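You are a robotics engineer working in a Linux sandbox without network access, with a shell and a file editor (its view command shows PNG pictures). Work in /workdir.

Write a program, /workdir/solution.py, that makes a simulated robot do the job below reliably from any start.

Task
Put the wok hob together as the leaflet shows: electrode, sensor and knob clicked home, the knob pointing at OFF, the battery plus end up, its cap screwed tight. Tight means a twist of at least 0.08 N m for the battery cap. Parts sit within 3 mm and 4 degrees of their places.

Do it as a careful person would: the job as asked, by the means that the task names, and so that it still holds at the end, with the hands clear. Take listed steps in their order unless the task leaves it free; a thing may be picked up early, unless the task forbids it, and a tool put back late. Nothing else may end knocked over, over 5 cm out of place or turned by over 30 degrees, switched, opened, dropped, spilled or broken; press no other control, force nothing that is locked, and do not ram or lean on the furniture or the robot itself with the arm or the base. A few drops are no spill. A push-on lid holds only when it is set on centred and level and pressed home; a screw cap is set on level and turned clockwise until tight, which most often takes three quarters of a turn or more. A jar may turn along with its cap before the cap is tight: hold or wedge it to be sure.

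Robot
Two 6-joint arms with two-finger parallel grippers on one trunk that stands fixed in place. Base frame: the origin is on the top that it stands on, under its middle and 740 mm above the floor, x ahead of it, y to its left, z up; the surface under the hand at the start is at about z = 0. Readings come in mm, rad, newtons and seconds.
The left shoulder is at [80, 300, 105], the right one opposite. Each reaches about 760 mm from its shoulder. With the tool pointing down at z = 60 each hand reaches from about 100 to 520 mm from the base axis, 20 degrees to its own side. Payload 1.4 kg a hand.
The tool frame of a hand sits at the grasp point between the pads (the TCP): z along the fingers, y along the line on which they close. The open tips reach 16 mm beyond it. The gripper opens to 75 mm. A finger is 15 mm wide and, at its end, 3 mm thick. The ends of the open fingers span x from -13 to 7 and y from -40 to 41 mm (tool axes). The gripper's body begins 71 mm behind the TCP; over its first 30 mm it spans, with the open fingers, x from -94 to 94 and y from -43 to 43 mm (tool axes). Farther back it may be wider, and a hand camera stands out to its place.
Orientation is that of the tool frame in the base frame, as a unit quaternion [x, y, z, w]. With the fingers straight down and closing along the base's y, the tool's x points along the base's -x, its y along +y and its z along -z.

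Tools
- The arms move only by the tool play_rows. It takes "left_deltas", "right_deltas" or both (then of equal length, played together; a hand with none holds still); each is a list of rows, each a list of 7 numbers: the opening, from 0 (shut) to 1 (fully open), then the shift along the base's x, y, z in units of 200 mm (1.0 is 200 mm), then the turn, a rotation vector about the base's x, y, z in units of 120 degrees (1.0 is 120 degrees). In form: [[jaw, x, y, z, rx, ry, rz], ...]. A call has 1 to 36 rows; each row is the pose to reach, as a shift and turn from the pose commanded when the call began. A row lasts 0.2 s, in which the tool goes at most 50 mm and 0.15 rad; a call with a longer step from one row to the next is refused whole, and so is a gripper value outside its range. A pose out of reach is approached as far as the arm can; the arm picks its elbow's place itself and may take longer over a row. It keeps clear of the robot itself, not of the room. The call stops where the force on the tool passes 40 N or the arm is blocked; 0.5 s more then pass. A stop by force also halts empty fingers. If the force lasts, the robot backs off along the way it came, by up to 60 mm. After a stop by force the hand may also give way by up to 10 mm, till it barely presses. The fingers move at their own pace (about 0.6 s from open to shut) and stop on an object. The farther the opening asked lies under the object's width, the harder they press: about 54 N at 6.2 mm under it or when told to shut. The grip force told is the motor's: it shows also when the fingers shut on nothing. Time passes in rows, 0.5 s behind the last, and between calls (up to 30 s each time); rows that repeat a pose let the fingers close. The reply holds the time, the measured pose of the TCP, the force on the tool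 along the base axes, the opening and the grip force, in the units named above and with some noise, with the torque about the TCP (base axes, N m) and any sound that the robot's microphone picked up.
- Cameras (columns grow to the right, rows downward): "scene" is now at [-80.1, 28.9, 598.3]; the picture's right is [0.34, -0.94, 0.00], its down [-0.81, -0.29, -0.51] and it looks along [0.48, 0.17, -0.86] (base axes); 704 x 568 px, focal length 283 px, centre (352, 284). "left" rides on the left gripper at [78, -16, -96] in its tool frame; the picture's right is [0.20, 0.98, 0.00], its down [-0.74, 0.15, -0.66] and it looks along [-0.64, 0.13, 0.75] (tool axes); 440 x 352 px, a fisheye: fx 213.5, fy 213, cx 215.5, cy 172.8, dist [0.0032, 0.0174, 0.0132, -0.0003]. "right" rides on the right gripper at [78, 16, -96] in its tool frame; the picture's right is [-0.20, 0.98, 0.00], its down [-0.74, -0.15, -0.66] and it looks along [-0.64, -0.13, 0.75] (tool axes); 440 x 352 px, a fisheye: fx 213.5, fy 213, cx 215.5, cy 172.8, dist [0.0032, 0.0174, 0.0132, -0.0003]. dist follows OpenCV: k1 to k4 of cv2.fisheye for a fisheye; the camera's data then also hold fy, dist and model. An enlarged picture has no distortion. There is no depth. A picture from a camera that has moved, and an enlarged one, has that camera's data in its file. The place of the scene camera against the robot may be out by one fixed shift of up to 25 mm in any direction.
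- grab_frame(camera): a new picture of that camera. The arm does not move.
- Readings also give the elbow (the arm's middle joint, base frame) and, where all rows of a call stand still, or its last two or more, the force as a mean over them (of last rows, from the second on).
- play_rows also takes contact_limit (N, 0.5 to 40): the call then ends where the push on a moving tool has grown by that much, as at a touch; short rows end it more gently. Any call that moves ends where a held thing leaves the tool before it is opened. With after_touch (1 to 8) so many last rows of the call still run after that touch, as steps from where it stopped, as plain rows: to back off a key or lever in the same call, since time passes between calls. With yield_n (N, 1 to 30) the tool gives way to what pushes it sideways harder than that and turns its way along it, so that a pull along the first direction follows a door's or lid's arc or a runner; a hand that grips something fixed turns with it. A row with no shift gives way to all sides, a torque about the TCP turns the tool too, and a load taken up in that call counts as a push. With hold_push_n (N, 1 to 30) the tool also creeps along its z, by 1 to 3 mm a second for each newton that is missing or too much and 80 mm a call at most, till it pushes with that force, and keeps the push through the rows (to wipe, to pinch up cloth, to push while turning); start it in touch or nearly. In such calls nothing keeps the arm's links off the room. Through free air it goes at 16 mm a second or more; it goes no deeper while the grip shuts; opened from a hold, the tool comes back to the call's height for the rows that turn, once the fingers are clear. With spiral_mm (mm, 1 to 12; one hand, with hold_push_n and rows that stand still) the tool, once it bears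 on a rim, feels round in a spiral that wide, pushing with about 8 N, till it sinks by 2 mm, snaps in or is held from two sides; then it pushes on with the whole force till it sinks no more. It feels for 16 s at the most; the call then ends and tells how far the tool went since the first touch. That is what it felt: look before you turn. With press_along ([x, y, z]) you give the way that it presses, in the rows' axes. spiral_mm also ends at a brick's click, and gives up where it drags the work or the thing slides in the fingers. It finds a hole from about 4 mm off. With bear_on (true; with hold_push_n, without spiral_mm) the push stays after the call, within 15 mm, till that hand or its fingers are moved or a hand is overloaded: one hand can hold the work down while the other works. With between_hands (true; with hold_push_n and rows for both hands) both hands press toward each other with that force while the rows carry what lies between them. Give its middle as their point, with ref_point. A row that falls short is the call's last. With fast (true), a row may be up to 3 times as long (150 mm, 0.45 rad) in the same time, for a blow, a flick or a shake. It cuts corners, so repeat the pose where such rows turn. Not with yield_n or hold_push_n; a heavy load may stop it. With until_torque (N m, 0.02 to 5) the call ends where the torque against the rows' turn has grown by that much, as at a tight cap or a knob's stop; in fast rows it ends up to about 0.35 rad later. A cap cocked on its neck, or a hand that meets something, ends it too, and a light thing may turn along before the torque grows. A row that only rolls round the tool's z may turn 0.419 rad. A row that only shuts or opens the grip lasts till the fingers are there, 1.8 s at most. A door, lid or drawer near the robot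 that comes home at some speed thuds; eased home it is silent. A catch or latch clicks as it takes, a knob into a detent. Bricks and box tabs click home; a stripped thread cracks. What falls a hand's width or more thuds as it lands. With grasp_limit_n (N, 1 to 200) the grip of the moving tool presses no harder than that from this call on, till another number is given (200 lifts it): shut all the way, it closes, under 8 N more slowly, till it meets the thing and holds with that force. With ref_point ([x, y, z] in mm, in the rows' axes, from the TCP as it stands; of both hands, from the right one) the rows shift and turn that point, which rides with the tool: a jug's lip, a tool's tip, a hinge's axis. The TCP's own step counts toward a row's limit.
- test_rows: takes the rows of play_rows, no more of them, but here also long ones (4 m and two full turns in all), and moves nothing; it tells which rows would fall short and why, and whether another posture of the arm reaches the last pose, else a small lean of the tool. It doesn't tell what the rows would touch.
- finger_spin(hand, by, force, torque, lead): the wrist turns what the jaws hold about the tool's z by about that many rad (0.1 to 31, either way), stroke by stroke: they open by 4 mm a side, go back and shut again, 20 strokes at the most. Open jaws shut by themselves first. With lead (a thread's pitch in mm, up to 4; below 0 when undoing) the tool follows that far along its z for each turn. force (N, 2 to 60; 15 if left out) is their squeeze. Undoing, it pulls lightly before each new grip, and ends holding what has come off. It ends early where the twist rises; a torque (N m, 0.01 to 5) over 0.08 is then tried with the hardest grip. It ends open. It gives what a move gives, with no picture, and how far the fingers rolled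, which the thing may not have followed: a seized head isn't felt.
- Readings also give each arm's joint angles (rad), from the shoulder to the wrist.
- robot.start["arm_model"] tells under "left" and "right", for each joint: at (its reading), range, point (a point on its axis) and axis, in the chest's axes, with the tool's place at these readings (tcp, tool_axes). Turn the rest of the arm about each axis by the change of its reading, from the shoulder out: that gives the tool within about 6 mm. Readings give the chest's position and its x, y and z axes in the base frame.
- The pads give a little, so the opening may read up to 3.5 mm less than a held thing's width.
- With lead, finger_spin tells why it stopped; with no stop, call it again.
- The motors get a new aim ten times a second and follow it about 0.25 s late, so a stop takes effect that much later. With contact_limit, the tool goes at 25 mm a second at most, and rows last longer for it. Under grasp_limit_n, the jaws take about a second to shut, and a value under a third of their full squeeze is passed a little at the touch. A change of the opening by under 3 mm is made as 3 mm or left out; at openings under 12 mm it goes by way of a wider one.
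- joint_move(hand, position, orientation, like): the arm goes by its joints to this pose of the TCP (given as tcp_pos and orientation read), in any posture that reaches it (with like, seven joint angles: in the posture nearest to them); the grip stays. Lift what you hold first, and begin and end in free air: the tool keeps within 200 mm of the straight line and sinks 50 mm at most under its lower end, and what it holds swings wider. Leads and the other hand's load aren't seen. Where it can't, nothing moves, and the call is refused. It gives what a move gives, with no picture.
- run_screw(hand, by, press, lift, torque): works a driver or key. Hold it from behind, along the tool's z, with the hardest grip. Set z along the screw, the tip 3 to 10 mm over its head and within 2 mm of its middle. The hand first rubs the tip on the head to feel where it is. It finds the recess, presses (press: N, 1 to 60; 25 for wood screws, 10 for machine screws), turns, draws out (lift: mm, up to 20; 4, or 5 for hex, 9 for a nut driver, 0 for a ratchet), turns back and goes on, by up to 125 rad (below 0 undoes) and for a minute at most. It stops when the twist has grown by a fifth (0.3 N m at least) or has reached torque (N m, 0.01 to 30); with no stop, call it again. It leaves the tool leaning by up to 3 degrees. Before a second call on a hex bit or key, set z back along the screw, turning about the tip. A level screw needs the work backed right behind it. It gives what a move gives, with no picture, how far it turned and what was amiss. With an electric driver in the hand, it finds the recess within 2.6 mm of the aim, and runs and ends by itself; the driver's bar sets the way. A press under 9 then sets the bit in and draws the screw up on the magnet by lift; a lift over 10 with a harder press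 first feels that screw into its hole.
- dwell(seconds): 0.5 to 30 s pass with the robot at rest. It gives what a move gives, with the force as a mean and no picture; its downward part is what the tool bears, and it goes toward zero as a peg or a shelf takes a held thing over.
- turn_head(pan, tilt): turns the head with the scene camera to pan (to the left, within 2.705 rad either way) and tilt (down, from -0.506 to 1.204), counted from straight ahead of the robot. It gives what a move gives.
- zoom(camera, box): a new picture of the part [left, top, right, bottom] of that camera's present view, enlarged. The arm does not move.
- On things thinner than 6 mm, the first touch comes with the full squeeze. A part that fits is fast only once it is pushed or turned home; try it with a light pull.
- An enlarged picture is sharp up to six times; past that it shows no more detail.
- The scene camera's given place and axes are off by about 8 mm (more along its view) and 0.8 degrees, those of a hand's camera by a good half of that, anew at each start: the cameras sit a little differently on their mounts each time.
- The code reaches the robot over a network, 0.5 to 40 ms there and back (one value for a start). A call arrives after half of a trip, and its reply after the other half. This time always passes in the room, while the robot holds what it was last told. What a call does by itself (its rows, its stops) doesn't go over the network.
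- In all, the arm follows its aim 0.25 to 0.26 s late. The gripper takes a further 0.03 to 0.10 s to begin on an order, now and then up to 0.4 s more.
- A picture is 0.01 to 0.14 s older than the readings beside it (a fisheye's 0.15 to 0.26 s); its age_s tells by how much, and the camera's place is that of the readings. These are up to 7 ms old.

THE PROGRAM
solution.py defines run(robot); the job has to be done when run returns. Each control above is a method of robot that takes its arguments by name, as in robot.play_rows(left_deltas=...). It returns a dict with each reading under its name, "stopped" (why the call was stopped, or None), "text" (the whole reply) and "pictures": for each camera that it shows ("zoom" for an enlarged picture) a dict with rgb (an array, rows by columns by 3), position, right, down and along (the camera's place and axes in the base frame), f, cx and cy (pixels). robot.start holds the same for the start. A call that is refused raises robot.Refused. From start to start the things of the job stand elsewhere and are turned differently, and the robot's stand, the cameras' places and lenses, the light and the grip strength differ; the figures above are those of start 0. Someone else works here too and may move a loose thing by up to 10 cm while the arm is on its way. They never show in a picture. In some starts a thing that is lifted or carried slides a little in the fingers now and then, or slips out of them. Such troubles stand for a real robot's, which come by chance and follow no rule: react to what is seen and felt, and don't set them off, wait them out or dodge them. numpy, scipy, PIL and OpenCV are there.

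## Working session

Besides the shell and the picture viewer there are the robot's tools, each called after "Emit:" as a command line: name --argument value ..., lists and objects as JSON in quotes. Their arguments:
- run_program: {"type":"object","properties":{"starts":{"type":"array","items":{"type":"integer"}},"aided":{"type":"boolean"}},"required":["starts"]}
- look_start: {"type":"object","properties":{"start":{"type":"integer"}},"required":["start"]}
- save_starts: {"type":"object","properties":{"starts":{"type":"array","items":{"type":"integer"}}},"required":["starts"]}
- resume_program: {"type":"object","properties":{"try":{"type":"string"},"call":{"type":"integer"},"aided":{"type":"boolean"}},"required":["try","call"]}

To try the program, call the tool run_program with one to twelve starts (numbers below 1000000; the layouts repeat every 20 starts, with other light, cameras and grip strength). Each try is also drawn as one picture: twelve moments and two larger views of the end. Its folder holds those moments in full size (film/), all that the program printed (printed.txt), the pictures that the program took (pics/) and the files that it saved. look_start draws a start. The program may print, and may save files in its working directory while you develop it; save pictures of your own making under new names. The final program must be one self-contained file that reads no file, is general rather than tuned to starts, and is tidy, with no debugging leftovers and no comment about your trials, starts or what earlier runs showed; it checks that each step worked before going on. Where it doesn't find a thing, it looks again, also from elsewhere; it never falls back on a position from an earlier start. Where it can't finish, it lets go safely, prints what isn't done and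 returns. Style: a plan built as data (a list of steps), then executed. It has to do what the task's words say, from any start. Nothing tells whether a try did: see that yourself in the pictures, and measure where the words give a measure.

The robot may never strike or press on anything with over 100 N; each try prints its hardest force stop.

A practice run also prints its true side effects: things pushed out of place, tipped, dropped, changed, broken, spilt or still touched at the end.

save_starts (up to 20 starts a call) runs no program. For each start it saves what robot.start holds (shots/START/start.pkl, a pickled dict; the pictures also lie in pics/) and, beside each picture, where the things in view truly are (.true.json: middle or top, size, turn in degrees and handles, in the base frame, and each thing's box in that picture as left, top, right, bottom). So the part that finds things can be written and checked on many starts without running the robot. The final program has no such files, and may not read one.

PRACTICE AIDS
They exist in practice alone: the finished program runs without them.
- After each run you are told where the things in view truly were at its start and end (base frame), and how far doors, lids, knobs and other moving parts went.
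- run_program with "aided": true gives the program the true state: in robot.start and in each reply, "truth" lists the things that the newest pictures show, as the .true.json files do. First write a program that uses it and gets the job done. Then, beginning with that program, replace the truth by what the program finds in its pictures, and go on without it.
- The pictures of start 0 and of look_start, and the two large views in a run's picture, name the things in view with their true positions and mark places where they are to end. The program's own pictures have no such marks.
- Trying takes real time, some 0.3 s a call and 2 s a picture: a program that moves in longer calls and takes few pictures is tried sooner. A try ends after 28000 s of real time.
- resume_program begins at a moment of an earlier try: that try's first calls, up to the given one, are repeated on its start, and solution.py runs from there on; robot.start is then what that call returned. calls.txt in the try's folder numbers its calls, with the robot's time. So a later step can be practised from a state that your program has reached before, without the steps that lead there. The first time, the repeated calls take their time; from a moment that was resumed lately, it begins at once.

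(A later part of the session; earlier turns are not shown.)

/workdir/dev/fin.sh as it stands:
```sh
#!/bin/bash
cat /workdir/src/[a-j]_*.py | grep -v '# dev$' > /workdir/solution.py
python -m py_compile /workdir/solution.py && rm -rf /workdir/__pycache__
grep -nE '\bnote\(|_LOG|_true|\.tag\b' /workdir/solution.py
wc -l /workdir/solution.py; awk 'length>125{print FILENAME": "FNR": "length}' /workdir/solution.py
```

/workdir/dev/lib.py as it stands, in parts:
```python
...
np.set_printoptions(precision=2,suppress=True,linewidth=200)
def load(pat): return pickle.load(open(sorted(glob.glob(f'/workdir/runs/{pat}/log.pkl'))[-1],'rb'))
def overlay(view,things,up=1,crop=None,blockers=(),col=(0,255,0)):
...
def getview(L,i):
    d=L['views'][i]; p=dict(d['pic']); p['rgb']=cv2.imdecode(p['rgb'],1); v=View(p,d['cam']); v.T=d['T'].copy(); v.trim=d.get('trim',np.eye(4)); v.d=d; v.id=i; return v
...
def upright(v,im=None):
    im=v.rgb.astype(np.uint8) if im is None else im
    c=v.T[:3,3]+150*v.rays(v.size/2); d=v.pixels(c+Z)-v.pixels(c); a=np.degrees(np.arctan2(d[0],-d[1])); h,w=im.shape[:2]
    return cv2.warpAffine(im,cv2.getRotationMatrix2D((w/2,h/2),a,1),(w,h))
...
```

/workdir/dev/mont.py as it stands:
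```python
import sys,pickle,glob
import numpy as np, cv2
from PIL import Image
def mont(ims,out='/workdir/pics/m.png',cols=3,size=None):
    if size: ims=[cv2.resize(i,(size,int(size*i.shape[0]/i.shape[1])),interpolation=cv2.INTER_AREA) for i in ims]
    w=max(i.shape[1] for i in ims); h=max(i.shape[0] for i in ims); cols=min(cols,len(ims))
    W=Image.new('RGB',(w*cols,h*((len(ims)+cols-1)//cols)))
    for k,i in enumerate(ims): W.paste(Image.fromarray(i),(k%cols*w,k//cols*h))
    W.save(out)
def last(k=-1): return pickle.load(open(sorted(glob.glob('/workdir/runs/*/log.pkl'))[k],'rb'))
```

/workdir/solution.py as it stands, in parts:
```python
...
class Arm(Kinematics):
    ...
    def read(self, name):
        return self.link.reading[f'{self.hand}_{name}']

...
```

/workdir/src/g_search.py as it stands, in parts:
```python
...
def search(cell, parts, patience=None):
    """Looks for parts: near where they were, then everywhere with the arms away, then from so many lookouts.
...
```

```bash
cd /workdir/runs; cp -r ../src ../src_bak11; awk 'NR%14==1' ../dev/mem.log; grep -E "LACK|TROUBLE|GONE|STALL|SLID|SHOVE" 042_*/notes.txt | cut -c1-170; for p in 'battery \[' 'ring cover' 'wok stand'; do echo $p; grep -E "PUT $p" 042_*/notes.txt | sed 's/notes.txt.*PUT//; s/042_start//; s/None//' | tr '\n' ' '; echo; done; grep -h SCREWED 042_*/notes.txt
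```

```text
02:27:55 367 3617 13 12 4 3 3 3 2 1 
02:31:25 2543 1441 348 279 278 267 265 249 241 239 
02:34:56 2610 1374 370 349 265 257 250 244 242 241 
02:38:26 2767 1217 396 364 288 272 271 266 262 251 
02:41:56 3079 905 397 365 307 302 301 298 297 292 
02:45:27 3420 563 483 409 338 327 325 322 315 307 
02:48:57 3554 429 484 417 411 351 338 325 316 308 
02:52:27 2688 1296 484 408 353 339 338 336 321 22 
02:55:58 1133 2851 485 353 16 16 15 14 13 4 
042_start150/notes.txt:[527s c361 v134] TROUBLE the flame ring is not where it was
042_start151/notes.txt:[1330s c987 v375] STALL [-0.21 -1.26 10.38]
042_start152/notes.txt:[388s c238 v106] TROUBLE the burner head is not where it was
042_start153/notes.txt:[978s c710 v238] TROUBLE the fingers do not get down around the battery
042_start153/notes.txt:[993s c721 v248] LACK crown cover 0.24
042_start155/notes.txt:[203s c106 v62] GONE battery [-197.82 -404.85   25.22] None
042_start155/notes.txt:[383s c213 v112] GONE battery [-197.81 -404.85   25.22] None
042_start155/notes.txt:[487s c294 v149] GONE battery [-197.81 -404.85   25.22] None
042_start156/notes.txt:[759s c502 v181] TROUBLE the crown cover is not where it was
042_start157/notes.txt:[227s c141 v74] SLID [-0.45  1.64 -0.28] [14.11 -3.12 -0.49]
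042_start158/notes.txt:[653s c447 v159] TROUBLE the left arm was halted: stopped in row 4 (left hand): the held thing left the tool; the commanded pose is now the measure
042_start158/notes.txt:[670s c458 v168] TROUBLE the crown is not where it was
042_start158/notes.txt:[683s c468 v177] TROUBLE the crown is not where it was
042_start159/notes.txt:[427s c245 v102] TROUBLE the right arm was halted: stopped in row 7 (right hand): the held thing left the tool; the commanded pose is now the measu
042_start159/notes.txt:[745s c528 v188] TROUBLE the left arm was halted: out of reach, approached as far as the arm can: row 2 (row 2: the arm would meet the other arm; s
042_start159/notes.txt:[756s c537 v196] LACK flame ring 0.07
battery \[
150/ battery [0.58 0.21 1.39 0.  ]  151/ battery [1.21 1.22 0.8  0.  ]  152/ battery [0.67 0.08 1.13 0.  ]  153/ battery [486.66 -41.3    1.64   0.  ]  153/ battery [ 0.5  -0.09  1.29  0.  ]  154/ battery [ 0.63 -0.09  1.19  0.  ]  155/ battery [0.45 0.12 1.6  0.  ]  156/ battery [0.9  0.03 1.03 0.  ]  157/ battery [ 0.29 -0.15  1.3   0.  ]  158/ battery [0.83 0.41 0.97 0.  ]  159/ battery [ 0.94 -0.05  1.36  0.  ]  
ring cover
150/ ring cover [ 2.73 -0.15  0.2   0.  ]  150/ ring cover [1.2  0.14 0.17 0.  ]  151/ ring cover [ 0.83 -0.04  0.24  0.  ]  152/ ring cover [0.84 0.08 0.21 0.  ]  153/ ring cover [1.38 0.15 0.16 0.  ]  154/ ring cover [1.86 0.14 0.13 0.  ]  155/ ring cover [1.24 0.09 0.08 0.  ]  156/ ring cover [0.19 0.06 0.21 0.  ]  157/ ring cover [0.73 0.43 0.43 0.  ]  158/ ring cover [ 1.4  -0.01  0.17  0.  ]  159/ ring cover [ 1.58 -0.04  0.1   0.  ]  
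wok stand
150/ wok stand [ 0.56 -0.01  0.1   0.18]  151/ wok stand [1.89 0.15 0.1  0.35]  152/ wok stand [2.38 0.19 0.05 0.  ]  152/ wok stand [2.11 0.14 0.05 0.32]  153/ wok stand [ 1.05 -0.04  0.05 -0.13]  154/ wok stand [1.2  0.11 0.07 0.26]  155/ wok stand [0.92 0.02 0.11 0.11]  156/ wok stand [ 1.32 -0.02  0.1   0.48]  157/ wok stand [ 0.7  -0.11  0.08 -0.19]  158/ wok stand [2.36 0.15 0.08 0.2 ]  158/ wok stand [ 0.22  0.17  0.1  -0.13]  159/ wok stand [ 1.1  -0.06  0.1   0.14]  
[1384s c995 v301] SCREWED -740.00 [ 0.02 -0.72  0.2   0.  ]
[1431s c1026 v314] SCREWED -20.00 [ 0.29 -0.05  4.2   0.  ]
[1591s c1101 v378] SCREWED -740.00 [ 1.14 -1.69  5.43  0.  ]
[1265s c833 v278] SCREWED -740.00 [ 0.27 -0.7   4.54  0.  ]
[1541s c1029 v322] SCREWED -740.00 [ 0.03 -0.48  4.73  0.  ]
[1255s c879 v269] SCREWED -740.00 [ 0.06 -0.6   0.22  0.  ]
[1331s c894 v326] SCREWED -740.00 [ 0.37 -0.8   4.28  0.  ]
[1385s c916 v289] SCREWED -740.00 [ 0.64 -0.27  3.83  0.  ]
[1283s c841 v279] SCREWED -740.00 [ 0.49 -0.39  1.29  0.  ]
[1494s c1004 v333] SCREWED -740.00 [ 0.15 -0.38  0.21  0.  ]
[1366s c936 v294] SCREWED -740.00 [ 0.28 -0.86  0.43  0.  ]
```

Emit:
run_program --starts '[160,161,162,163,164,165,166,167,168,169]'

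```text
start 160: the program ran to its end; ended at 862 s after 910 calls; force stops 0; side effects: none; picture: runs/043_start160/film.png
truly, at the start (base frame, mm): burner head middle [464.0, -75.0, 32.0], turned -90.0 degrees; flame ring middle [464.0, -208.0, 19.0], turned -90.0 degrees; ring cover middle [336.0, -208.0, 19.0], turned -90.0 degrees; inner flame crown middle [351.0, -120.0, 23.0], turned -73.0 degrees; inner flame cover middle [260.0, -74.0, 20.0], turned 169.0 degrees; wok stand middle [423.0, 445.0, 49.0], turned 96.0 degrees; knob collar middle [280.0, 437.0, 17.0], turned -179.0 degrees; hob battery middle [159.0, -229.0, 25.0], turned -93.0 degrees; spark electrode middle [153.0, -153.0, 6.0], turned 134.0 degrees; flame sensor middle [219.0, -179.0, 19.0], turned -96.0 degrees; hob knob middle [179.0, 308.0, 13.0], turned 77.0 degrees; battery cap middle [200.0, 431.0, 13.0], turned 116.0 degrees; orange t-shirt middle [368.0, -378.0, 36.0], its own corners (two of the hem, then the upper outer ends) [[372.0, -457.0, 5.0], [364.0, -385.0, 5.0], [466.0, -329.0, 5.0], [291.0, -433.0, 5.0]], the middle of its top edge [391.0, -294.0, 9.0], 21% lying open; washing basket middle [377.0, -381.0, 40.0], turned 0.0 degrees; wok hob case middle [372.0, 130.0, 53.0], turned -90.0 degrees; wok hob work board middle [372.0, 130.0, 13.0], turned -90.0 degrees
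truly, at the end (base frame, mm): burner head middle [407.0, 130.0, 100.0], turned -78.0 degrees; flame ring middle [408.0, 130.0, 105.0], turned -14.0 degrees; ring cover middle [409.0, 129.0, 113.0], turned -28.0 degrees; inner flame crown middle [407.0, 131.0, 121.0], turned -55.0 degrees; inner flame cover middle [407.0, 131.0, 133.0], turned -152.0 degrees; wok stand middle [406.0, 131.0, 109.0], turned 0.0 degrees; knob collar middle [272.0, 55.0, 77.0], turned 101.0 degrees; hob battery middle [271.0, 205.0, 67.0], turned -14.0 degrees; spark electrode middle [361.0, 174.0, 97.0], turned 114.0 degrees; flame sensor middle [361.0, 86.0, 98.0], turned 127.0 degrees; hob knob middle [272.0, 55.0, 95.0], turned -90.0 degrees; battery cap middle [272.0, 205.0, 85.0], turned 94.0 degrees; orange t-shirt middle [368.0, -378.0, 36.0], its own corners (two of the hem, then the upper outer ends) [[372.0, -457.0, 5.0], [364.0, -385.0, 5.0], [466.0, -329.0, 5.0], [291.0, -433.0, 5.0]], the middle of its top edge [391.0, -294.0, 9.0], 21% lying open; washing basket middle [377.0, -381.0, 40.0], turned 0.0 degrees; wok hob case middle [372.0, 130.0, 53.0], turned -90.0 degrees; light switch rocker middle [735.0, -400.0, 583.0], turned to 7.0 degrees (shut -7.0, open 7.0)
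truly, parts that move: light switch rocker turns from -7 (shut) to 7 (open) degrees: 7 at the start, 7 to 7 on the way, 7 at the end
The hob is assembled.

start 161: the program ran to its end; ended at 867 s after 958 calls; force stops 0; side effects: none; picture: runs/043_start161/film.png
truly, at the start (base frame, mm): burner head middle [464.0, -75.0, 32.0], turned -90.0 degrees; flame ring middle [464.0, -208.0, 19.0], turned -90.0 degrees; ring cover middle [336.0, -208.0, 19.0], turned -90.0 degrees; inner flame crown middle [340.0, -117.0, 23.0], turned 85.0 degrees; inner flame cover middle [189.0, -202.0, 8.0], turned -135.0 degrees; wok stand middle [420.0, 385.0, 49.0], turned -90.0 degrees; knob collar middle [263.0, 412.0, 17.0], turned 40.0 degrees; hob battery middle [163.0, -264.0, 25.0], turned 12.0 degrees; spark electrode middle [158.0, -74.0, 6.0], turned 154.0 degrees; flame sensor middle [172.0, -147.0, 7.0], turned 170.0 degrees; hob knob middle [185.0, 272.0, 13.0], turned 61.0 degrees; battery cap middle [251.0, 501.0, 25.0], turned 83.0 degrees; orange t-shirt middle [368.0, -378.0, 36.0], its own corners (two of the hem, then the upper outer ends) [[372.0, -457.0, 5.0], [364.0, -385.0, 5.0], [466.0, -329.0, 5.0], [291.0, -433.0, 5.0]], the middle of its top edge [391.0, -294.0, 9.0], 21% lying open; washing basket middle [377.0, -381.0, 40.0], turned 0.0 degrees; wok hob case middle [372.0, 130.0, 53.0], turned -90.0 degrees; wok hob work board middle [372.0, 130.0, 13.0], turned -90.0 degrees
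truly, at the end (base frame, mm): burner head middle [407.0, 130.0, 100.0], turned -76.0 degrees; flame ring middle [407.0, 131.0, 105.0], turned -7.0 degrees; ring cover middle [408.0, 130.0, 113.0], turned -27.0 degrees; inner flame crown middle [407.0, 130.0, 121.0], turned 129.0 degrees; inner flame cover middle [407.0, 130.0, 133.0], turned -132.0 degrees; wok stand middle [406.0, 131.0, 109.0], turned -180.0 degrees; knob collar middle [272.0, 55.0, 77.0], turned -79.0 degrees; spark electrode middle [361.0, 174.0, 97.0], turned 129.0 degrees; flame sensor middle [361.0, 86.0, 98.0], turned -61.0 degrees; hob knob middle [272.0, 55.0, 95.0], turned -90.0 degrees; battery cap middle [272.0, 205.0, 85.0], turned 9.0 degrees; orange t-shirt middle [368.0, -378.0, 36.0], its own corners (two of the hem, then the upper outer ends) [[372.0, -457.0, 5.0], [364.0, -385.0, 5.0], [466.0, -329.0, 5.0], [291.0, -433.0, 5.0]], the middle of its top edge [391.0, -294.0, 9.0], 21% lying open; washing basket middle [377.0, -381.0, 40.0], turned 0.0 degrees; gas rail leaflet middle [641.0, 365.0, 133.0], turned -90.0 degrees; wok hob case middle [372.0, 130.0, 53.0], turned -90.0 degrees; light switch rocker middle [735.0, -400.0, 583.0], turned to 7.0 degrees (shut -7.0, open 7.0)
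truly, parts that move: light switch rocker turns from -7 (shut) to 7 (open) degrees: 7 at the start, 7 to 7 on the way, 7 at the end
burner head: the burner head is not where it was
The hob is assembled.

start 162: the program ran to its end; ended at 944 s after 985 calls; force stops 0; side effects: none; picture: runs/043_start162/film.png
truly, at the start (base frame, mm): burner head middle [464.0, -125.0, 32.0], turned -90.0 degrees; flame ring middle [464.0, -258.0, 19.0], turned -90.0 degrees; ring cover middle [336.0, -258.0, 19.0], turned -90.0 degrees; inner flame crown middle [363.0, -160.0, 23.0], turned 21.0 degrees; inner flame cover middle [151.0, -257.0, 8.0], turned 7.0 degrees; wok stand middle [418.0, 444.0, 49.0], turned -180.0 degrees; knob collar middle [262.0, 340.0, 17.0], turned -90.0 degrees; hob battery middle [247.0, -285.0, 37.0], turned -90.0 degrees; spark electrode middle [279.0, -178.0, 18.0], turned -180.0 degrees; flame sensor middle [220.0, -196.0, 18.0], turned -175.0 degrees; hob knob middle [220.0, 270.0, 25.0], turned 2.0 degrees; battery cap middle [199.0, 384.0, 13.0], turned 165.0 degrees; orange t-shirt middle [368.0, -428.0, 36.0], its own corners (two of the hem, then the upper outer ends) [[372.0, -507.0, 5.0], [364.0, -435.0, 5.0], [466.0, -379.0, 5.0], [291.0, -483.0, 5.0]], the middle of its top edge [391.0, -344.0, 9.0], 21% lying open; washing basket middle [377.0, -431.0, 40.0], turned 0.0 degrees; wok hob case middle [372.0, 80.0, 53.0], turned -90.0 degrees; gas rail leaflet middle [641.0, 315.0, 133.0], turned -90.0 degrees
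truly, at the end (base frame, mm): burner head middle [407.0, 80.0, 100.0], turned -66.0 degrees; flame ring middle [407.0, 81.0, 105.0], turned -36.0 degrees; ring cover middle [407.0, 81.0, 113.0], turned -2.0 degrees; inner flame crown middle [407.0, 80.0, 121.0], turned -8.0 degrees; inner flame cover middle [407.0, 80.0, 133.0], turned 73.0 degrees; wok stand middle [409.0, 80.0, 109.0], turned 90.0 degrees; knob collar middle [272.0, 5.0, 77.0], turned -107.0 degrees; hob battery middle [272.0, 154.0, 67.0], turned 9.0 degrees; spark electrode middle [361.0, 124.0, 97.0], turned 63.0 degrees; flame sensor middle [361.0, 36.0, 98.0], turned 85.0 degrees; hob knob middle [272.0, 5.0, 95.0], turned -90.0 degrees; battery cap middle [272.0, 155.0, 85.0], turned 159.0 degrees; orange t-shirt middle [368.0, -428.0, 36.0], its own corners (two of the hem, then the upper outer ends) [[372.0, -507.0, 5.0], [364.0, -435.0, 5.0], [466.0, -379.0, 5.0], [291.0, -483.0, 5.0]], the middle of its top edge [391.0, -344.0, 9.0], 21% lying open; washing basket middle [377.0, -431.0, 40.0], turned 0.0 degrees; gas rail leaflet middle [641.0, 315.0, 133.0], turned -90.0 degrees; wok hob leaflet middle [645.0, -196.0, 133.0], turned -90.0 degrees
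The hob is assembled.

start 163: the program ran to its end; ended at 951 s after 1024 calls; force stops 0; side effects: none; picture: runs/043_start163/film.png
truly, at the start (base frame, mm): burner head middle [464.0, -75.0, 32.0], turned -90.0 degrees; flame ring middle [464.0, -208.0, 19.0], turned -90.0 degrees; ring cover middle [336.0, -208.0, 19.0], turned -90.0 degrees; inner flame crown middle [338.0, -104.0, 23.0], turned 32.0 degrees; inner flame cover middle [255.0, -58.0, 20.0], turned 57.0 degrees; wok stand middle [422.0, 364.0, 49.0], turned -2.0 degrees; knob collar middle [265.0, 419.0, 17.0], turned 47.0 degrees; hob battery middle [207.0, -232.0, 25.0], turned -142.0 degrees; spark electrode middle [198.0, -96.0, 6.0], turned -170.0 degrees; flame sensor middle [153.0, -180.0, 7.0], turned 142.0 degrees; hob knob middle [285.0, 304.0, 25.0], turned 175.0 degrees; battery cap middle [250.0, 501.0, 25.0], turned -126.0 degrees; orange t-shirt middle [368.0, -378.0, 36.0], its own corners (two of the hem, then the upper outer ends) [[372.0, -457.0, 5.0], [364.0, -385.0, 5.0], [466.0, -329.0, 5.0], [291.0, -433.0, 5.0]], the middle of its top edge [391.0, -294.0, 9.0], 21% lying open; washing basket middle [377.0, -381.0, 40.0], turned 0.0 degrees; wok hob case middle [372.0, 130.0, 53.0], turned -90.0 degrees; wok hob work board middle [372.0, 130.0, 13.0], turned -90.0 degrees
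truly, at the end (base frame, mm): burner head middle [407.0, 130.0, 100.0], turned -74.0 degrees; flame ring middle [408.0, 131.0, 105.0], turned -35.0 degrees; ring cover middle [407.0, 130.0, 113.0], turned -33.0 degrees; inner flame crown middle [407.0, 131.0, 121.0], turned 45.0 degrees; inner flame cover middle [407.0, 131.0, 133.0], turned 90.0 degrees; wok stand middle [408.0, 131.0, 109.0], turned -90.0 degrees; knob collar middle [272.0, 55.0, 77.0], turned -30.0 degrees; spark electrode middle [361.0, 174.0, 97.0], turned -84.0 degrees; flame sensor middle [361.0, 86.0, 98.0], turned -31.0 degrees; hob knob middle [272.0, 55.0, 95.0], turned -90.0 degrees; battery cap middle [272.0, 205.0, 85.0], turned 139.0 degrees; orange t-shirt middle [368.0, -378.0, 36.0], its own corners (two of the hem, then the upper outer ends) [[372.0, -457.0, 5.0], [364.0, -385.0, 5.0], [466.0, -329.0, 5.0], [291.0, -433.0, 5.0]], the middle of its top edge [391.0, -294.0, 9.0], 21% lying open; washing basket middle [377.0, -381.0, 40.0], turned 0.0 degrees; gas rail leaflet middle [641.0, 365.0, 133.0], turned -90.0 degrees; wok hob case middle [372.0, 130.0, 53.0], turned -90.0 degrees; light switch rocker middle [735.0, -400.0, 583.0], turned to 7.0 degrees (shut -7.0, open 7.0)
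truly, parts that move: light switch rocker turns from -7 (shut) to 7 (open) degrees: 7 at the start, 7 to 7 on the way, 7 at the end
flame ring: the flame ring is not where it was
The hob is assembled.

start 164: the program ran to its end; ended at 963 s after 1047 calls; force stops 0; side effects: none; picture: runs/043_start164/film.png
truly, at the start (base frame, mm): burner head middle [464.0, -75.0, 32.0], turned -90.0 degrees; flame ring middle [464.0, -208.0, 19.0], turned -90.0 degrees; ring cover middle [336.0, -208.0, 19.0], turned -90.0 degrees; inner flame crown middle [361.0, -67.0, 23.0], turned -78.0 degrees; inner flame cover middle [277.0, -86.0, 20.0], turned -111.0 degrees; wok stand middle [420.0, 385.0, 49.0], turned -90.0 degrees; knob collar middle [342.0, 539.0, 13.0], turned -131.0 degrees; hob battery middle [176.0, -262.0, 25.0], turned 139.0 degrees; spark electrode middle [184.0, -114.0, 6.0], turned -117.0 degrees; flame sensor middle [222.0, -150.0, 18.0], turned 5.0 degrees; hob knob middle [162.0, 293.0, 13.0], turned 20.0 degrees; battery cap middle [177.0, 433.0, 13.0], turned -96.0 degrees; orange t-shirt middle [368.0, -378.0, 36.0], its own corners (two of the hem, then the upper outer ends) [[372.0, -457.0, 5.0], [364.0, -385.0, 5.0], [466.0, -329.0, 5.0], [291.0, -433.0, 5.0]], the middle of its top edge [391.0, -294.0, 9.0], 21% lying open; washing basket middle [377.0, -381.0, 40.0], turned 0.0 degrees; wok hob case middle [372.0, 130.0, 53.0], turned -90.0 degrees; wok hob work board middle [372.0, 130.0, 13.0], turned -90.0 degrees
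truly, at the end (base frame, mm): burner head middle [408.0, 130.0, 100.0], turned -71.0 degrees; flame ring middle [407.0, 131.0, 105.0], turned -20.0 degrees; ring cover middle [407.0, 130.0, 113.0], turned -67.0 degrees; inner flame crown middle [408.0, 130.0, 121.0], turned -71.0 degrees; inner flame cover middle [408.0, 131.0, 133.0], turned -56.0 degrees; wok stand middle [406.0, 131.0, 109.0], turned -180.0 degrees; knob collar middle [272.0, 56.0, 77.0], turned 97.0 degrees; spark electrode middle [361.0, 174.0, 97.0], turned 114.0 degrees; flame sensor middle [361.0, 86.0, 98.0], turned -97.0 degrees; hob knob middle [272.0, 55.0, 95.0], turned -90.0 degrees; battery cap middle [272.0, 205.0, 85.0], turned -58.0 degrees; orange t-shirt middle [368.0, -378.0, 36.0], its own corners (two of the hem, then the upper outer ends) [[372.0, -457.0, 5.0], [364.0, -385.0, 5.0], [466.0, -329.0, 5.0], [291.0, -433.0, 5.0]], the middle of its top edge [391.0, -294.0, 9.0], 21% lying open; washing basket middle [377.0, -381.0, 40.0], turned 0.0 degrees; gas rail leaflet middle [641.0, 365.0, 133.0], turned -90.0 degrees; wok hob case middle [372.0, 130.0, 53.0], turned -90.0 degrees; light switch rocker middle [735.0, -400.0, 583.0], turned to 7.0 degrees (shut -7.0, open 7.0)
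truly, parts that move: light switch rocker turns from -7 (shut) to 7 (open) degrees: 7 at the start, 7 to 7 on the way, 7 at the end
crown: the left arm was halted: stopped in row 6 (left hand): the held thing left the tool; the commanded pose is now the measured one
The hob is assembled.

start 165: the program ran to its end; ended at 1021 s after 1135 calls; force stops 0; side effects: none; picture: runs/043_start165/film.png
truly, at the start (base frame, mm): burner head middle [456.0, -65.0, 32.0], turned -169.0 degrees; flame ring middle [464.0, -208.0, 19.0], turned -90.0 degrees; ring cover middle [337.0, -188.0, 19.0], turned -86.0 degrees; inner flame crown middle [362.0, -89.0, 23.0], turned -95.0 degrees; inner flame cover middle [195.0, -221.0, 8.0], turned -5.0 degrees; wok stand middle [410.0, 406.0, 49.0], turned 14.0 degrees; knob collar middle [262.0, 390.0, 17.0], turned -90.0 degrees; hob battery middle [247.0, -235.0, 37.0], turned -90.0 degrees; spark electrode middle [267.0, -54.0, 18.0], turned 131.0 degrees; flame sensor middle [201.0, -174.0, 6.0], turned 177.0 degrees; hob knob middle [186.0, 258.0, 13.0], turned -63.0 degrees; battery cap middle [196.0, 507.0, 13.0], turned 47.0 degrees; orange t-shirt middle [368.0, -378.0, 36.0], its own corners (two of the hem, then the upper outer ends) [[372.0, -457.0, 5.0], [364.0, -385.0, 5.0], [466.0, -329.0, 5.0], [291.0, -433.0, 5.0]], the middle of its top edge [391.0, -294.0, 9.0], 21% lying open; washing basket middle [377.0, -381.0, 40.0], turned 0.0 degrees; wok hob case middle [372.0, 130.0, 53.0], turned -90.0 degrees; wok hob work board middle [372.0, 130.0, 13.0], turned -90.0 degrees
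truly, at the end (base frame, mm): burner head middle [407.0, 130.0, 100.0], turned -160.0 degrees; flame ring middle [408.0, 130.0, 105.0], turned -14.0 degrees; ring cover middle [407.0, 129.0, 113.0], turned -50.0 degrees; inner flame crown middle [407.0, 130.0, 121.0], turned -73.0 degrees; inner flame cover middle [406.0, 130.0, 133.0], turned -8.0 degrees; wok stand middle [408.0, 129.0, 109.0], turned -90.0 degrees; knob collar middle [272.0, 55.0, 77.0], turned -168.0 degrees; hob battery middle [272.0, 205.0, 67.0], turned -14.0 degrees; spark electrode middle [361.0, 174.0, 97.0], turned 106.0 degrees; flame sensor middle [361.0, 86.0, 98.0], turned 9.0 degrees; hob knob middle [272.0, 55.0, 95.0], turned -90.0 degrees; battery cap middle [272.0, 205.0, 85.0], turned 0.0 degrees; orange t-shirt middle [368.0, -378.0, 36.0], its own corners (two of the hem, then the upper outer ends) [[372.0, -457.0, 5.0], [364.0, -385.0, 5.0], [466.0, -329.0, 5.0], [291.0, -433.0, 5.0]], the middle of its top edge [391.0, -294.0, 9.0], 21% lying open; washing basket middle [377.0, -381.0, 40.0], turned 0.0 degrees; light switch rocker middle [735.0, -400.0, 583.0], turned to 7.0 degrees (shut -7.0, open 7.0); wok hob case middle [372.0, 130.0, 53.0], turned -90.0 degrees
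truly, parts that move: light switch rocker turns from -7 (shut) to 7 (open) degrees: 7 at the start, 7 to 7 on the way, 7 at the end
electrode: the fingers do not get down around the electrode
wok stand: the wok stand is not where it was
The hob is assembled.

start 166: the program ran to its end; ended at 1050 s after 1134 calls; force stops 0; side effects: none; picture: runs/043_start166/film.png
truly, at the start (base frame, mm): burner head middle [464.0, -75.0, 32.0], turned -90.0 degrees; flame ring middle [464.0, -208.0, 19.0], turned -90.0 degrees; ring cover middle [336.0, -208.0, 19.0], turned -90.0 degrees; inner flame crown middle [337.0, -72.0, 23.0], turned 93.0 degrees; inner flame cover middle [166.0, -89.0, 8.0], turned 84.0 degrees; wok stand middle [420.0, 385.0, 49.0], turned -90.0 degrees; knob collar middle [262.0, 390.0, 17.0], turned -90.0 degrees; hob battery middle [165.0, -269.0, 25.0], turned -116.0 degrees; spark electrode middle [233.0, -84.0, 18.0], turned -126.0 degrees; flame sensor middle [185.0, -220.0, 7.0], turned -156.0 degrees; hob knob middle [181.0, 286.0, 13.0], turned -39.0 degrees; battery cap middle [254.0, 560.0, 15.0], turned 173.0 degrees; orange t-shirt middle [368.0, -378.0, 36.0], its own corners (two of the hem, then the upper outer ends) [[372.0, -457.0, 5.0], [364.0, -385.0, 5.0], [466.0, -329.0, 5.0], [291.0, -433.0, 5.0]], the middle of its top edge [391.0, -294.0, 9.0], 21% lying open; washing basket middle [377.0, -381.0, 40.0], turned 0.0 degrees; wok hob case middle [372.0, 130.0, 53.0], turned -90.0 degrees; wok hob work board middle [372.0, 130.0, 13.0], turned -90.0 degrees
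truly, at the end (base frame, mm): burner head middle [407.0, 130.0, 100.0], turned -80.0 degrees; flame ring middle [407.0, 130.0, 105.0], turned -17.0 degrees; ring cover middle [406.0, 132.0, 113.0], turned -34.0 degrees; inner flame crown middle [407.0, 130.0, 121.0], turned 74.0 degrees; inner flame cover middle [406.0, 130.0, 133.0], turned -27.0 degrees; wok stand middle [407.0, 129.0, 109.0], turned 180.0 degrees; knob collar middle [271.0, 55.0, 77.0], turned -177.0 degrees; hob battery middle [271.0, 205.0, 67.0], turned -26.0 degrees; spark electrode middle [361.0, 174.0, 97.0], turned -82.0 degrees; flame sensor middle [361.0, 86.0, 98.0], turned -116.0 degrees; hob knob middle [272.0, 55.0, 95.0], turned -89.0 degrees; battery cap middle [272.0, 205.0, 85.0], turned 162.0 degrees; orange t-shirt middle [368.0, -378.0, 36.0], its own corners (two of the hem, then the upper outer ends) [[372.0, -457.0, 5.0], [364.0, -385.0, 5.0], [466.0, -329.0, 5.0], [291.0, -433.0, 5.0]], the middle of its top edge [391.0, -294.0, 9.0], 21% lying open; washing basket middle [377.0, -381.0, 40.0], turned 0.0 degrees; wok hob case middle [372.0, 130.0, 53.0], turned -90.0 degrees; gas rail leaflet middle [641.0, 365.0, 133.0], turned -90.0 degrees
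crown cover: the crown cover is not where it was
crown cover: the crown cover lies otherwise than it seemed
The hob is assembled.

start 167: the program ran to its end; ended at 915 s after 1008 calls; force stops 0; side effects: none; picture: runs/043_start167/film.png
truly, at the start (base frame, mm): burner head middle [464.0, -175.0, 32.0], turned -90.0 degrees; flame ring middle [464.0, -308.0, 19.0], turned -90.0 degrees; ring cover middle [336.0, -308.0, 19.0], turned -90.0 degrees; inner flame crown middle [374.0, -181.0, 23.0], turned -157.0 degrees; inner flame cover middle [184.0, -324.0, 8.0], turned -162.0 degrees; wok stand middle [420.0, 285.0, 49.0], turned -90.0 degrees; knob collar middle [275.0, 296.0, 17.0], turned 156.0 degrees; hob battery middle [247.0, -335.0, 37.0], turned -90.0 degrees; spark electrode middle [192.0, -204.0, 6.0], turned -171.0 degrees; flame sensor middle [247.0, -280.0, 36.0], turned -90.0 degrees; hob knob middle [156.0, 208.0, 13.0], turned -19.0 degrees; battery cap middle [232.0, 372.0, 25.0], turned -169.0 degrees; orange t-shirt middle [368.0, -478.0, 36.0], its own corners (two of the hem, then the upper outer ends) [[372.0, -557.0, 5.0], [364.0, -485.0, 5.0], [466.0, -429.0, 5.0], [291.0, -533.0, 5.0]], the middle of its top edge [391.0, -394.0, 9.0], 21% lying open; washing basket middle [377.0, -481.0, 40.0], turned 0.0 degrees; gas rail leaflet middle [641.0, 265.0, 133.0], turned -90.0 degrees; wok hob leaflet middle [646.0, -214.0, 133.0], turned -89.0 degrees
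truly, at the end (base frame, mm): burner head middle [406.0, 30.0, 100.0], turned -62.0 degrees; flame ring middle [407.0, 30.0, 105.0], turned -40.0 degrees; ring cover middle [408.0, 29.0, 113.0], turned -32.0 degrees; inner flame crown middle [407.0, 29.0, 121.0], turned -153.0 degrees; inner flame cover middle [407.0, 29.0, 133.0], turned 87.0 degrees; wok stand middle [406.0, 30.0, 109.0], turned -90.0 degrees; knob collar middle [272.0, -45.0, 77.0], turned 82.0 degrees; spark electrode middle [361.0, 74.0, 97.0], turned 60.0 degrees; flame sensor middle [361.0, -14.0, 98.0], turned -8.0 degrees; hob knob middle [272.0, -45.0, 95.0], turned -90.0 degrees; battery cap middle [272.0, 105.0, 85.0], turned 85.0 degrees; orange t-shirt middle [368.0, -478.0, 36.0], its own corners (two of the hem, then the upper outer ends) [[372.0, -557.0, 5.0], [364.0, -485.0, 5.0], [466.0, -429.0, 5.0], [291.0, -533.0, 5.0]], the middle of its top edge [391.0, -394.0, 9.0], 21% lying open; washing basket middle [377.0, -481.0, 40.0], turned 0.0 degrees; checked tea towel middle [405.0, 570.0, 21.0], its own corners [[261.0, 570.0, 1.0], [417.0, 506.0, 1.0], [503.0, 634.0, 1.0], [368.0, 613.0, 4.0]], 22% lying open; gas rail leaflet middle [641.0, 265.0, 133.0], turned -90.0 degrees; wok hob leaflet middle [646.0, -214.0, 133.0], turned -89.0 degrees
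flame ring: the flame ring is not where it was
knob: the right arm was halted: out of reach, approached as far as the arm can: row 1 (row 1: the arm would meet the robot's body; short by 8.0 mm and 0.0 rad)
The hob is assembled.

start 168: the program ran to its end; ended at 975 s after 1062 calls; force stops 0; side effects: none; picture: runs/043_start168/film.png
truly, at the start (base frame, mm): burner head middle [464.0, -75.0, 32.0], turned -90.0 degrees; flame ring middle [464.0, -208.0, 19.0], turned -90.0 degrees; ring cover middle [336.0, -208.0, 19.0], turned -90.0 degrees; inner flame crown middle [170.0, -20.0, 11.0], turned 143.0 degrees; inner flame cover middle [239.0, -77.0, 20.0], turned -169.0 degrees; wok stand middle [420.0, 385.0, 49.0], turned -90.0 degrees; knob collar middle [370.0, 528.0, 17.0], turned -176.0 degrees; hob battery middle [170.0, -255.0, 25.0], turned -124.0 degrees; spark electrode middle [283.0, -73.0, 18.0], turned 179.0 degrees; flame sensor middle [217.0, -171.0, 18.0], turned -25.0 degrees; hob knob middle [218.0, 295.0, 25.0], turned -42.0 degrees; battery cap middle [198.0, 447.0, 13.0], turned -27.0 degrees; orange t-shirt middle [368.0, -378.0, 36.0], its own corners (two of the hem, then the upper outer ends) [[372.0, -457.0, 5.0], [364.0, -385.0, 5.0], [466.0, -329.0, 5.0], [291.0, -433.0, 5.0]], the middle of its top edge [391.0, -294.0, 9.0], 21% lying open; washing basket middle [377.0, -381.0, 40.0], turned 0.0 degrees; wok hob case middle [372.0, 130.0, 53.0], turned -90.0 degrees; wok hob work board middle [372.0, 130.0, 13.0], turned -90.0 degrees
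truly, at the end (base frame, mm): burner head middle [407.0, 130.0, 100.0], turned -73.0 degrees; flame ring middle [407.0, 129.0, 105.0], turned -11.0 degrees; ring cover middle [408.0, 129.0, 113.0], turned -41.0 degrees; inner flame crown middle [407.0, 130.0, 121.0], turned -176.0 degrees; inner flame cover middle [407.0, 129.0, 133.0], turned -139.0 degrees; wok stand middle [407.0, 130.0, 109.0], turned -180.0 degrees; knob collar middle [272.0, 55.0, 77.0], turned 118.0 degrees; spark electrode middle [361.0, 174.0, 97.0], turned 130.0 degrees; flame sensor middle [361.0, 86.0, 98.0], turned -125.0 degrees; hob knob middle [272.0, 55.0, 95.0], turned -89.0 degrees; battery cap middle [272.0, 205.0, 85.0], turned -59.0 degrees; orange t-shirt middle [368.0, -378.0, 36.0], its own corners (two of the hem, then the upper outer ends) [[372.0, -457.0, 5.0], [364.0, -385.0, 5.0], [466.0, -329.0, 5.0], [291.0, -433.0, 5.0]], the middle of its top edge [391.0, -294.0, 9.0], 21% lying open; washing basket middle [377.0, -381.0, 40.0], turned 0.0 degrees; wok hob case middle [372.0, 130.0, 53.0], turned -90.0 degrees; gas rail leaflet middle [641.0, 365.0, 133.0], turned -90.0 degrees; light switch rocker middle [735.0, -400.0, 583.0], turned to 7.0 degrees (shut -7.0, open 7.0)
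truly, parts that move: light switch rocker turns from -7 (shut) to 7 (open) degrees: 7 at the start, 7 to 7 on the way, 7 at the end
The hob is assembled.

start 169: the program ran to its end; ended at 1019 s after 1141 calls; force stops 0; side effects: none; picture: runs/043_start169/film.png
truly, at the start (base frame, mm): burner head middle [455.0, -174.0, 32.0], turned -168.0 degrees; flame ring middle [464.0, -308.0, 19.0], turned -90.0 degrees; ring cover middle [336.0, -308.0, 19.0], turned -90.0 degrees; inner flame crown middle [341.0, -215.0, 23.0], turned -149.0 degrees; inner flame cover middle [176.0, -318.0, 8.0], turned -84.0 degrees; wok stand middle [420.0, 285.0, 49.0], turned -90.0 degrees; knob collar middle [349.0, 425.0, 17.0], turned 40.0 degrees; hob battery middle [247.0, -335.0, 37.0], turned -90.0 degrees; spark electrode middle [166.0, -158.0, 6.0], turned -136.0 degrees; flame sensor middle [152.0, -237.0, 7.0], turned 128.0 degrees; hob knob middle [155.0, 179.0, 13.0], turned 139.0 degrees; battery cap middle [243.0, 318.0, 25.0], turned 151.0 degrees; orange t-shirt middle [368.0, -478.0, 36.0], its own corners (two of the hem, then the upper outer ends) [[372.0, -557.0, 5.0], [364.0, -485.0, 5.0], [466.0, -429.0, 5.0], [291.0, -533.0, 5.0]], the middle of its top edge [391.0, -394.0, 9.0], 21% lying open; washing basket middle [377.0, -481.0, 40.0], turned 0.0 degrees; gas rail leaflet middle [641.0, 265.0, 133.0], turned -90.0 degrees; wok hob leaflet middle [645.0, -197.0, 133.0], turned -89.0 degrees
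truly, at the end (base frame, mm): burner head middle [407.0, 30.0, 100.0], turned -144.0 degrees; flame ring middle [407.0, 30.0, 105.0], turned -33.0 degrees; ring cover middle [408.0, 30.0, 113.0], turned -7.0 degrees; inner flame crown middle [407.0, 30.0, 121.0], turned -139.0 degrees; inner flame cover middle [407.0, 30.0, 133.0], turned 160.0 degrees; wok stand middle [409.0, 29.0, 109.0], turned -90.0 degrees; knob collar middle [272.0, -45.0, 77.0], turned -47.0 degrees; hob battery middle [272.0, 105.0, 67.0], turned 9.0 degrees; spark electrode middle [361.0, 74.0, 97.0], turned 96.0 degrees; flame sensor middle [361.0, -14.0, 98.0], turned -97.0 degrees; hob knob middle [272.0, -45.0, 95.0], turned -90.0 degrees; battery cap middle [272.0, 105.0, 85.0], turned 67.0 degrees; orange t-shirt middle [368.0, -478.0, 36.0], its own corners (two of the hem, then the upper outer ends) [[372.0, -557.0, 5.0], [364.0, -485.0, 5.0], [466.0, -429.0, 5.0], [291.0, -533.0, 5.0]], the middle of its top edge [391.0, -394.0, 9.0], 21% lying open; washing basket middle [377.0, -481.0, 40.0], turned 0.0 degrees; checked tea towel middle [405.0, 570.0, 21.0], its own corners [[261.0, 570.0, 1.0], [417.0, 506.0, 1.0], [503.0, 634.0, 1.0], [368.0, 613.0, 4.0]], 22% lying open; gas rail leaflet middle [641.0, 265.0, 133.0], turned -90.0 degrees
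The hob is assembled.
```

```bash
cd /workdir/runs; grep -E "LACK|TROUBLE|GONE|STALL|SLID|SHOVE" 043_*/notes.txt | cut -c1-150; grep -E "PUT battery \[" 043_*/notes.txt | sed 's/notes.txt:\[[0-9]*s c[0-9]* //; s/043_start//; s/None//'; grep -B5 -A3 "TROUBLE the right arm" 043_start167/notes.txt | cut -c1-170; grep -B3 -m1 "meet the robot" 043_start167/notes.txt | cut -c1-170; for f in 043_*/notes.txt; do echo -n "$(grep -c 'heard: snap' $f) "; done; echo; grep -h "heard" 04[23]_*/notes.txt | sed 's/.*heard/heard/' | sort | uniq -c; cd ../dev; cat > bt.py <<'EOF'
from lib import *
import sys,re
ims=[]
for run in sorted(glob.glob('/workdir/runs/'+sys.argv[1])):
    L=load(os.path.basename(run)); n=[int(re.search(r' v(\d+)',s)[1]) for s in L['notes'] if 'PUT battery [' in s][-1]
    v=getview(L,n-3); im=cv2.resize(upright(v),(240,240),interpolation=cv2.INTER_AREA); cv2.putText(im,run[-3:],(2,14),0,.5,(255,255,0)); ims.append(im)
mont(ims,cols=5)
EOF
python bt.py '043*'
```

```text
043_start160/notes.txt:[281s c153 v76] GONE sensor [-152.59 -309.09   18.61] None
043_start160/notes.txt:[303s c175 v84] SLID [-0.11 -0.32  0.48] [-5.71 -9.11 -0.22]
043_start160/notes.txt:[319s c181 v87] SLID [-0.38  0.13 -0.64] [ 5.84  9.05 -0.  ]
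043_start161/notes.txt:[411s c245 v104] TROUBLE the burner head is not where it was
043_start163/notes.txt:[497s c316 v112] TROUBLE the flame ring is not where it was
043_start163/notes.txt:[732s c412 v133] STALL [1.23 0.87 0.88]
043_start164/notes.txt:[813s c496 v174] TROUBLE the left arm was halted: stopped in row 6 (left hand): the held thing left the tool; the commanded pos
043_start165/notes.txt:[198s c133 v66] TROUBLE the fingers do not get down around the electrode
043_start165/notes.txt:[355s c193 v82] STALL [0.52 2.27 9.48]
043_start165/notes.txt:[897s c532 v170] SLID [ 1.37 -0.25 -3.27] [0.2  0.4  0.21]
043_start165/notes.txt:[1708s c1063 v317] TROUBLE the wok stand is not where it was
043_start166/notes.txt:[801s c529 v182] TROUBLE the crown cover is not where it was
043_start166/notes.txt:[938s c623 v218] TROUBLE the crown cover lies otherwise than it seemed
043_start166/notes.txt:[1320s c851 v291] SLID [1.19 0.49 1.78] [ 1.11 -7.49 -0.4 ]
043_start166/notes.txt:[1338s c855 v293] SLID [-2.37 -0.49 -1.17] [-1.57  7.08  0.  ]
043_start167/notes.txt:[379s c260 v103] TROUBLE the flame ring is not where it was
043_start167/notes.txt:[1049s c719 v254] TROUBLE the right arm was halted: out of reach, approached as far as the arm can: row 1 (row 1: the arm would
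160/v220] PUT battery [ 0.55 -0.07  1.19  0.  ] 
161/v247] PUT battery [0.26 0.18 1.71 0.  ] 
162/v238] PUT battery [0.62 0.19 1.08 0.  ] 
163/v238] PUT battery [0.66 0.18 1.33 0.  ] 
164/v272] PUT battery [0.63 0.12 1.23 0.  ] 
165/v263] PUT battery [0.06 0.03 1.43 0.  ] 
166/v259] PUT battery [ 0.08 -0.01  1.68  0.  ] 
167/v246] PUT battery [ 0.83 -0.07  1.48  0.  ] 
168/v249] PUT battery [0.6  0.06 1.25 0.  ] 
169/v277] PUT battery [0.85 0.05 1.32 0.  ] 
[1044s c713 v252]    > play_rows None ["right hand out of reach, approached as far as the arm can: row 1 (row 1: the arm would meet the robot's body; short by 8.0 mm and 
[1047s c717 v252] settle 0 [0.24 0.77 4.25] [ 0.53 -0.05 -0.03]
[1049s c719 v254] measure knob [252, 253] 0.88 [190.  61.] [212.2  63.8] x [-0.3  -0.34  1.47] [-0.2  -0.43 -1.02] cam [ 0.08 -0.57  0.03]
[1049s c719 v254] measure knob [252, 253] 0.53 [70. 36.] [141.   50.8] x [-0.18 -0.1   0.94] [ 0.59 -0.27 -1.72] cam [-0.03 -0.12 -0.22]
[1049s c719 v254] PUT knob [278.3  -80.86   0.37  70.87] None
[1049s c719 v254] TROUBLE the right arm was halted: out of reach, approached as far as the arm can: row 1 (row 1: the arm would meet the robot's body; short by 8.0 mm and
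[1049s c719 v254] STATE
[1051s c720 v255] HOB 0.95 [-0.03 -0.01  0.    0.   -0.    0.02]
[1055s c723 v258] measure burner head [257] 0.75 [34.] [37.6] x [-0.05 -0.06 -0.03] [-0.13  0.12 -0.  ] cam [ 0.   -0.02  0.04]
[1041s c709 v252] measure knob [250, 251] 0.53 [70. 33.] [141.  46.] x [0.32 0.16 0.07] [ 0.32 -0.74 -2.25] cam [-0.42  0.1   0.85]
[1041s c709 v252] true None [-216.19  178.09   13.15]
[1043s c712 v252] settle 2 [-0.16  0.44  0.94] [ 0.06 -0.08 -0.06]
[1044s c713 v252]    > play_rows None ["right hand out of reach, approached as far as the arm can: row 1 (row 1: the arm would meet the robot's body; short by 8.0 mm and 
3 3 3 3 3 3 3 3 3 3 
     60 heard: snap']
```

View /workdir/pics/m.png

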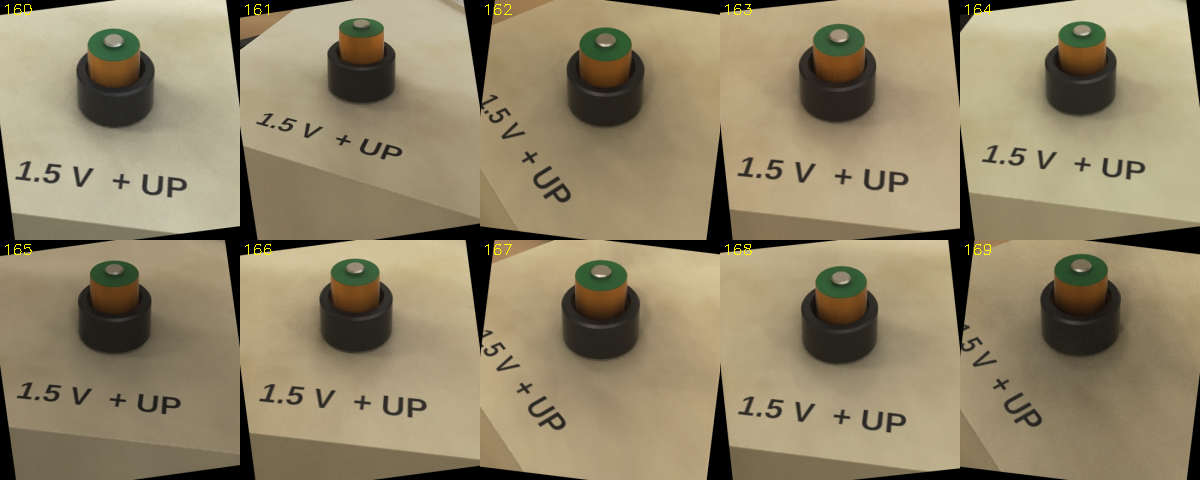

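```bash
cd /workdir/dev; ./fin.sh; cp ../solution.py final_c.py; sed -n 1,28p ../solution.py; grep -nE "open\(|pickle|truth|import " ../solution.py; grep -n "print(" ../solution.py; python - <<'EOF'
import ast,re,collections
s=open('/workdir/solution.py').read(); t=ast.parse(s)
words=collections.Counter(re.findall(r'\w+',s))
names=[n.name for n in ast.walk(t) if isinstance(n,(ast.FunctionDef,ast.ClassDef))]+[x.id for n in t.body if isinstance(n,ast.Assign) for tg in n.targets for x in ast.walk(tg) if isinstance(x,ast.Name)]
print('unused:',[n for n in names if words[n]<2])
print('3+ blank lines:',len(re.findall(r'\n{4,}',s)), 'trailing spaces:',len(re.findall(r' +\n',s)))
print([l for l in s.split('\n') if re.search(r'(#|""").*\b(start \d|runs?\b|trial|tried|earlier|TODO|debug)',l,re.I)])
print([i for i,(a,b,c) in enumerate(zip(s.split('\n'),s.split('\n')[1:],s.split('\n')[2:])) if c.startswith('# -----') and (a or b)])
EOF
sed -n '/^PLAN/,$p' ../solution.py
```

```text
2487 /workdir/solution.py
"""Assembles the wok hob: finds each part with the cameras, carries it to its seat and checks it there."""
import itertools
import re
from contextlib import suppress
from dataclasses import dataclass, field, replace

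import cv2
import numpy as np
from scipy.linalg import block_diag
from scipy.spatial import ConvexHull
from scipy.spatial.transform import Rotation

# ---------------------------------------------------------------- poses (mm, rad)

DEG = np.pi / 180
X, Y, Z = np.eye(3)
norm = np.linalg.norm


def unit(v):
    v = np.asarray(v, float)
    return v / (norm(v, axis=-1, keepdims=True) + 1e-12)


def rot(vector):
    return cv2.Rodrigues(np.asarray(vector, float))[0]


2:import itertools
3:import re
4:from contextlib import suppress
5:from dataclasses import dataclass, field, replace
7:import cv2
8:import numpy as np
9:from scipy.linalg import block_diag
10:from scipy.spatial import ConvexHull
11:from scipy.spatial.transform import Rotation
2474:            print(f'{step.part}: {trouble}')
2482:        print(trouble)
2487:    print('Not done: ' + ', '.join(left) if left else 'The hob is assembled.')
unused: ['__post_init__']
3+ blank lines: 0 trailing spaces: 0
[]
[10]
PLAN = [Step('electrode', WHITE_SOCKET, height=79, depth=9, rise=29, fixing='click'),
        Step('sensor', BRASS_SOCKET, height=79, depth=9, rise=29, fixing='click'),
        Step('burner head', BURNER, height=79.7, depth=12.3, rise=34),
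        Step('flame ring', BURNER, height=98, depth=5, rise=42),
        Step('ring cover', BURNER, height=105.5, depth=7, rise=35),
        Step('crown', BURNER, height=110, depth=10, rise=30, into='burner head'),
        Step('crown cover', BURNER, height=125, depth=7, rise=27, into='crown'),
        Step('collar', SPINDLE, height=72, depth=22, rise=39, drop=3),
        Step('battery', WELL, height=42, depth=41, rise=50, drop=12, play=2),
        Step('knob', SPINDLE, height=82, depth=12.5, rise=33, fixing='click'),
        Step('battery cap', WELL, height=73, depth=10.4, rise=42, fixing='screw'),
        Step('wok stand', BURNER, height=72, depth=6, rise=88)]
ATTEMPTS = 12


def in_the_way(cell, step):
    """The parts of later steps that lie over a step's seat, and with them its own if it does, the highest first."""
    own, spot = cell.parts[step.part], step.seat(cell)[:3, 3]
    parts = [cell.parts[later.part] for later in PLAN[PLAN.index(step):]]
    parts = [p for p in parts if p.T is not None and not p.fast and p.attempts < ATTEMPTS // 2
             and p.centre[2] > max(spot[2], CASE_TOP) and norm((p.centre - spot)[:2]) < p.radius + own.radius]
    return sorted(parts, key=lambda p: -apply(p.T, p.hull)[:, 2].max()) if parts != [own] else []


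def attempt(cell, step):
    """Makes one move toward a step's end: clears its seat, or brings its part there or to a better place to take it."""
    part = cell.parts[step.part]
    part.seat = step.seat(cell)
    if part.T is not None and not step.is_done(cell) and any(set_aside(cell, p) for p in in_the_way(cell, step)):
        return
    part.attempts += 1
    if part.T is None:
        search(cell, [part])
        if part.T is None:
            part.attempts += ATTEMPTS // 3
            raise Trouble(f'the {part.name} is not to be found')
        if in_the_way(cell, step):
            return
    if not step.is_done(cell):
        press = part.shoulder and step.is_in(cell) and plan_press(cell, part, step.stop(cell))
        carry = press or plan_carry(cell, part, step.stop(cell))
        if carry:
            Handling(cell, step, carry).run()
        else:
            shove(cell, part)
    part.seated = step.is_done(cell)


def assemble(cell):
    cell.raise_arms()
    cell.find_hob()
    for arm in cell.arms.values():
        cell.calibrate(arm)
        cell.park(arm)
    search(cell, list(cell.parts.values()), 4)
    while True:
        with suppress(*MISHAPS):
            review(cell)
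        step = next((step for step in PLAN if not cell.parts[step.part].seated), None)
        if step is None or cell.parts[step.part].attempts >= ATTEMPTS:
            return
        try:
            attempt(cell, step)
        except MISHAPS as trouble:
            print(f'{step.part}: {trouble}')


def run(robot):
    cell = Cell(robot)
    try:
        assemble(cell)
    except MISHAPS as trouble:
        print(trouble)
    for arm in cell.arms.values():
        with suppress(*MISHAPS):
            cell.park(arm)
    left = [step.part for step in PLAN if not cell.parts[step.part].seated]
    print('Not done: ' + ', '.join(left) if left else 'The hob is assembled.')
```

```bash
cd /workdir; cmp solution.py dev/final_c.py && echo final build in place
```

```text
final build in place
```

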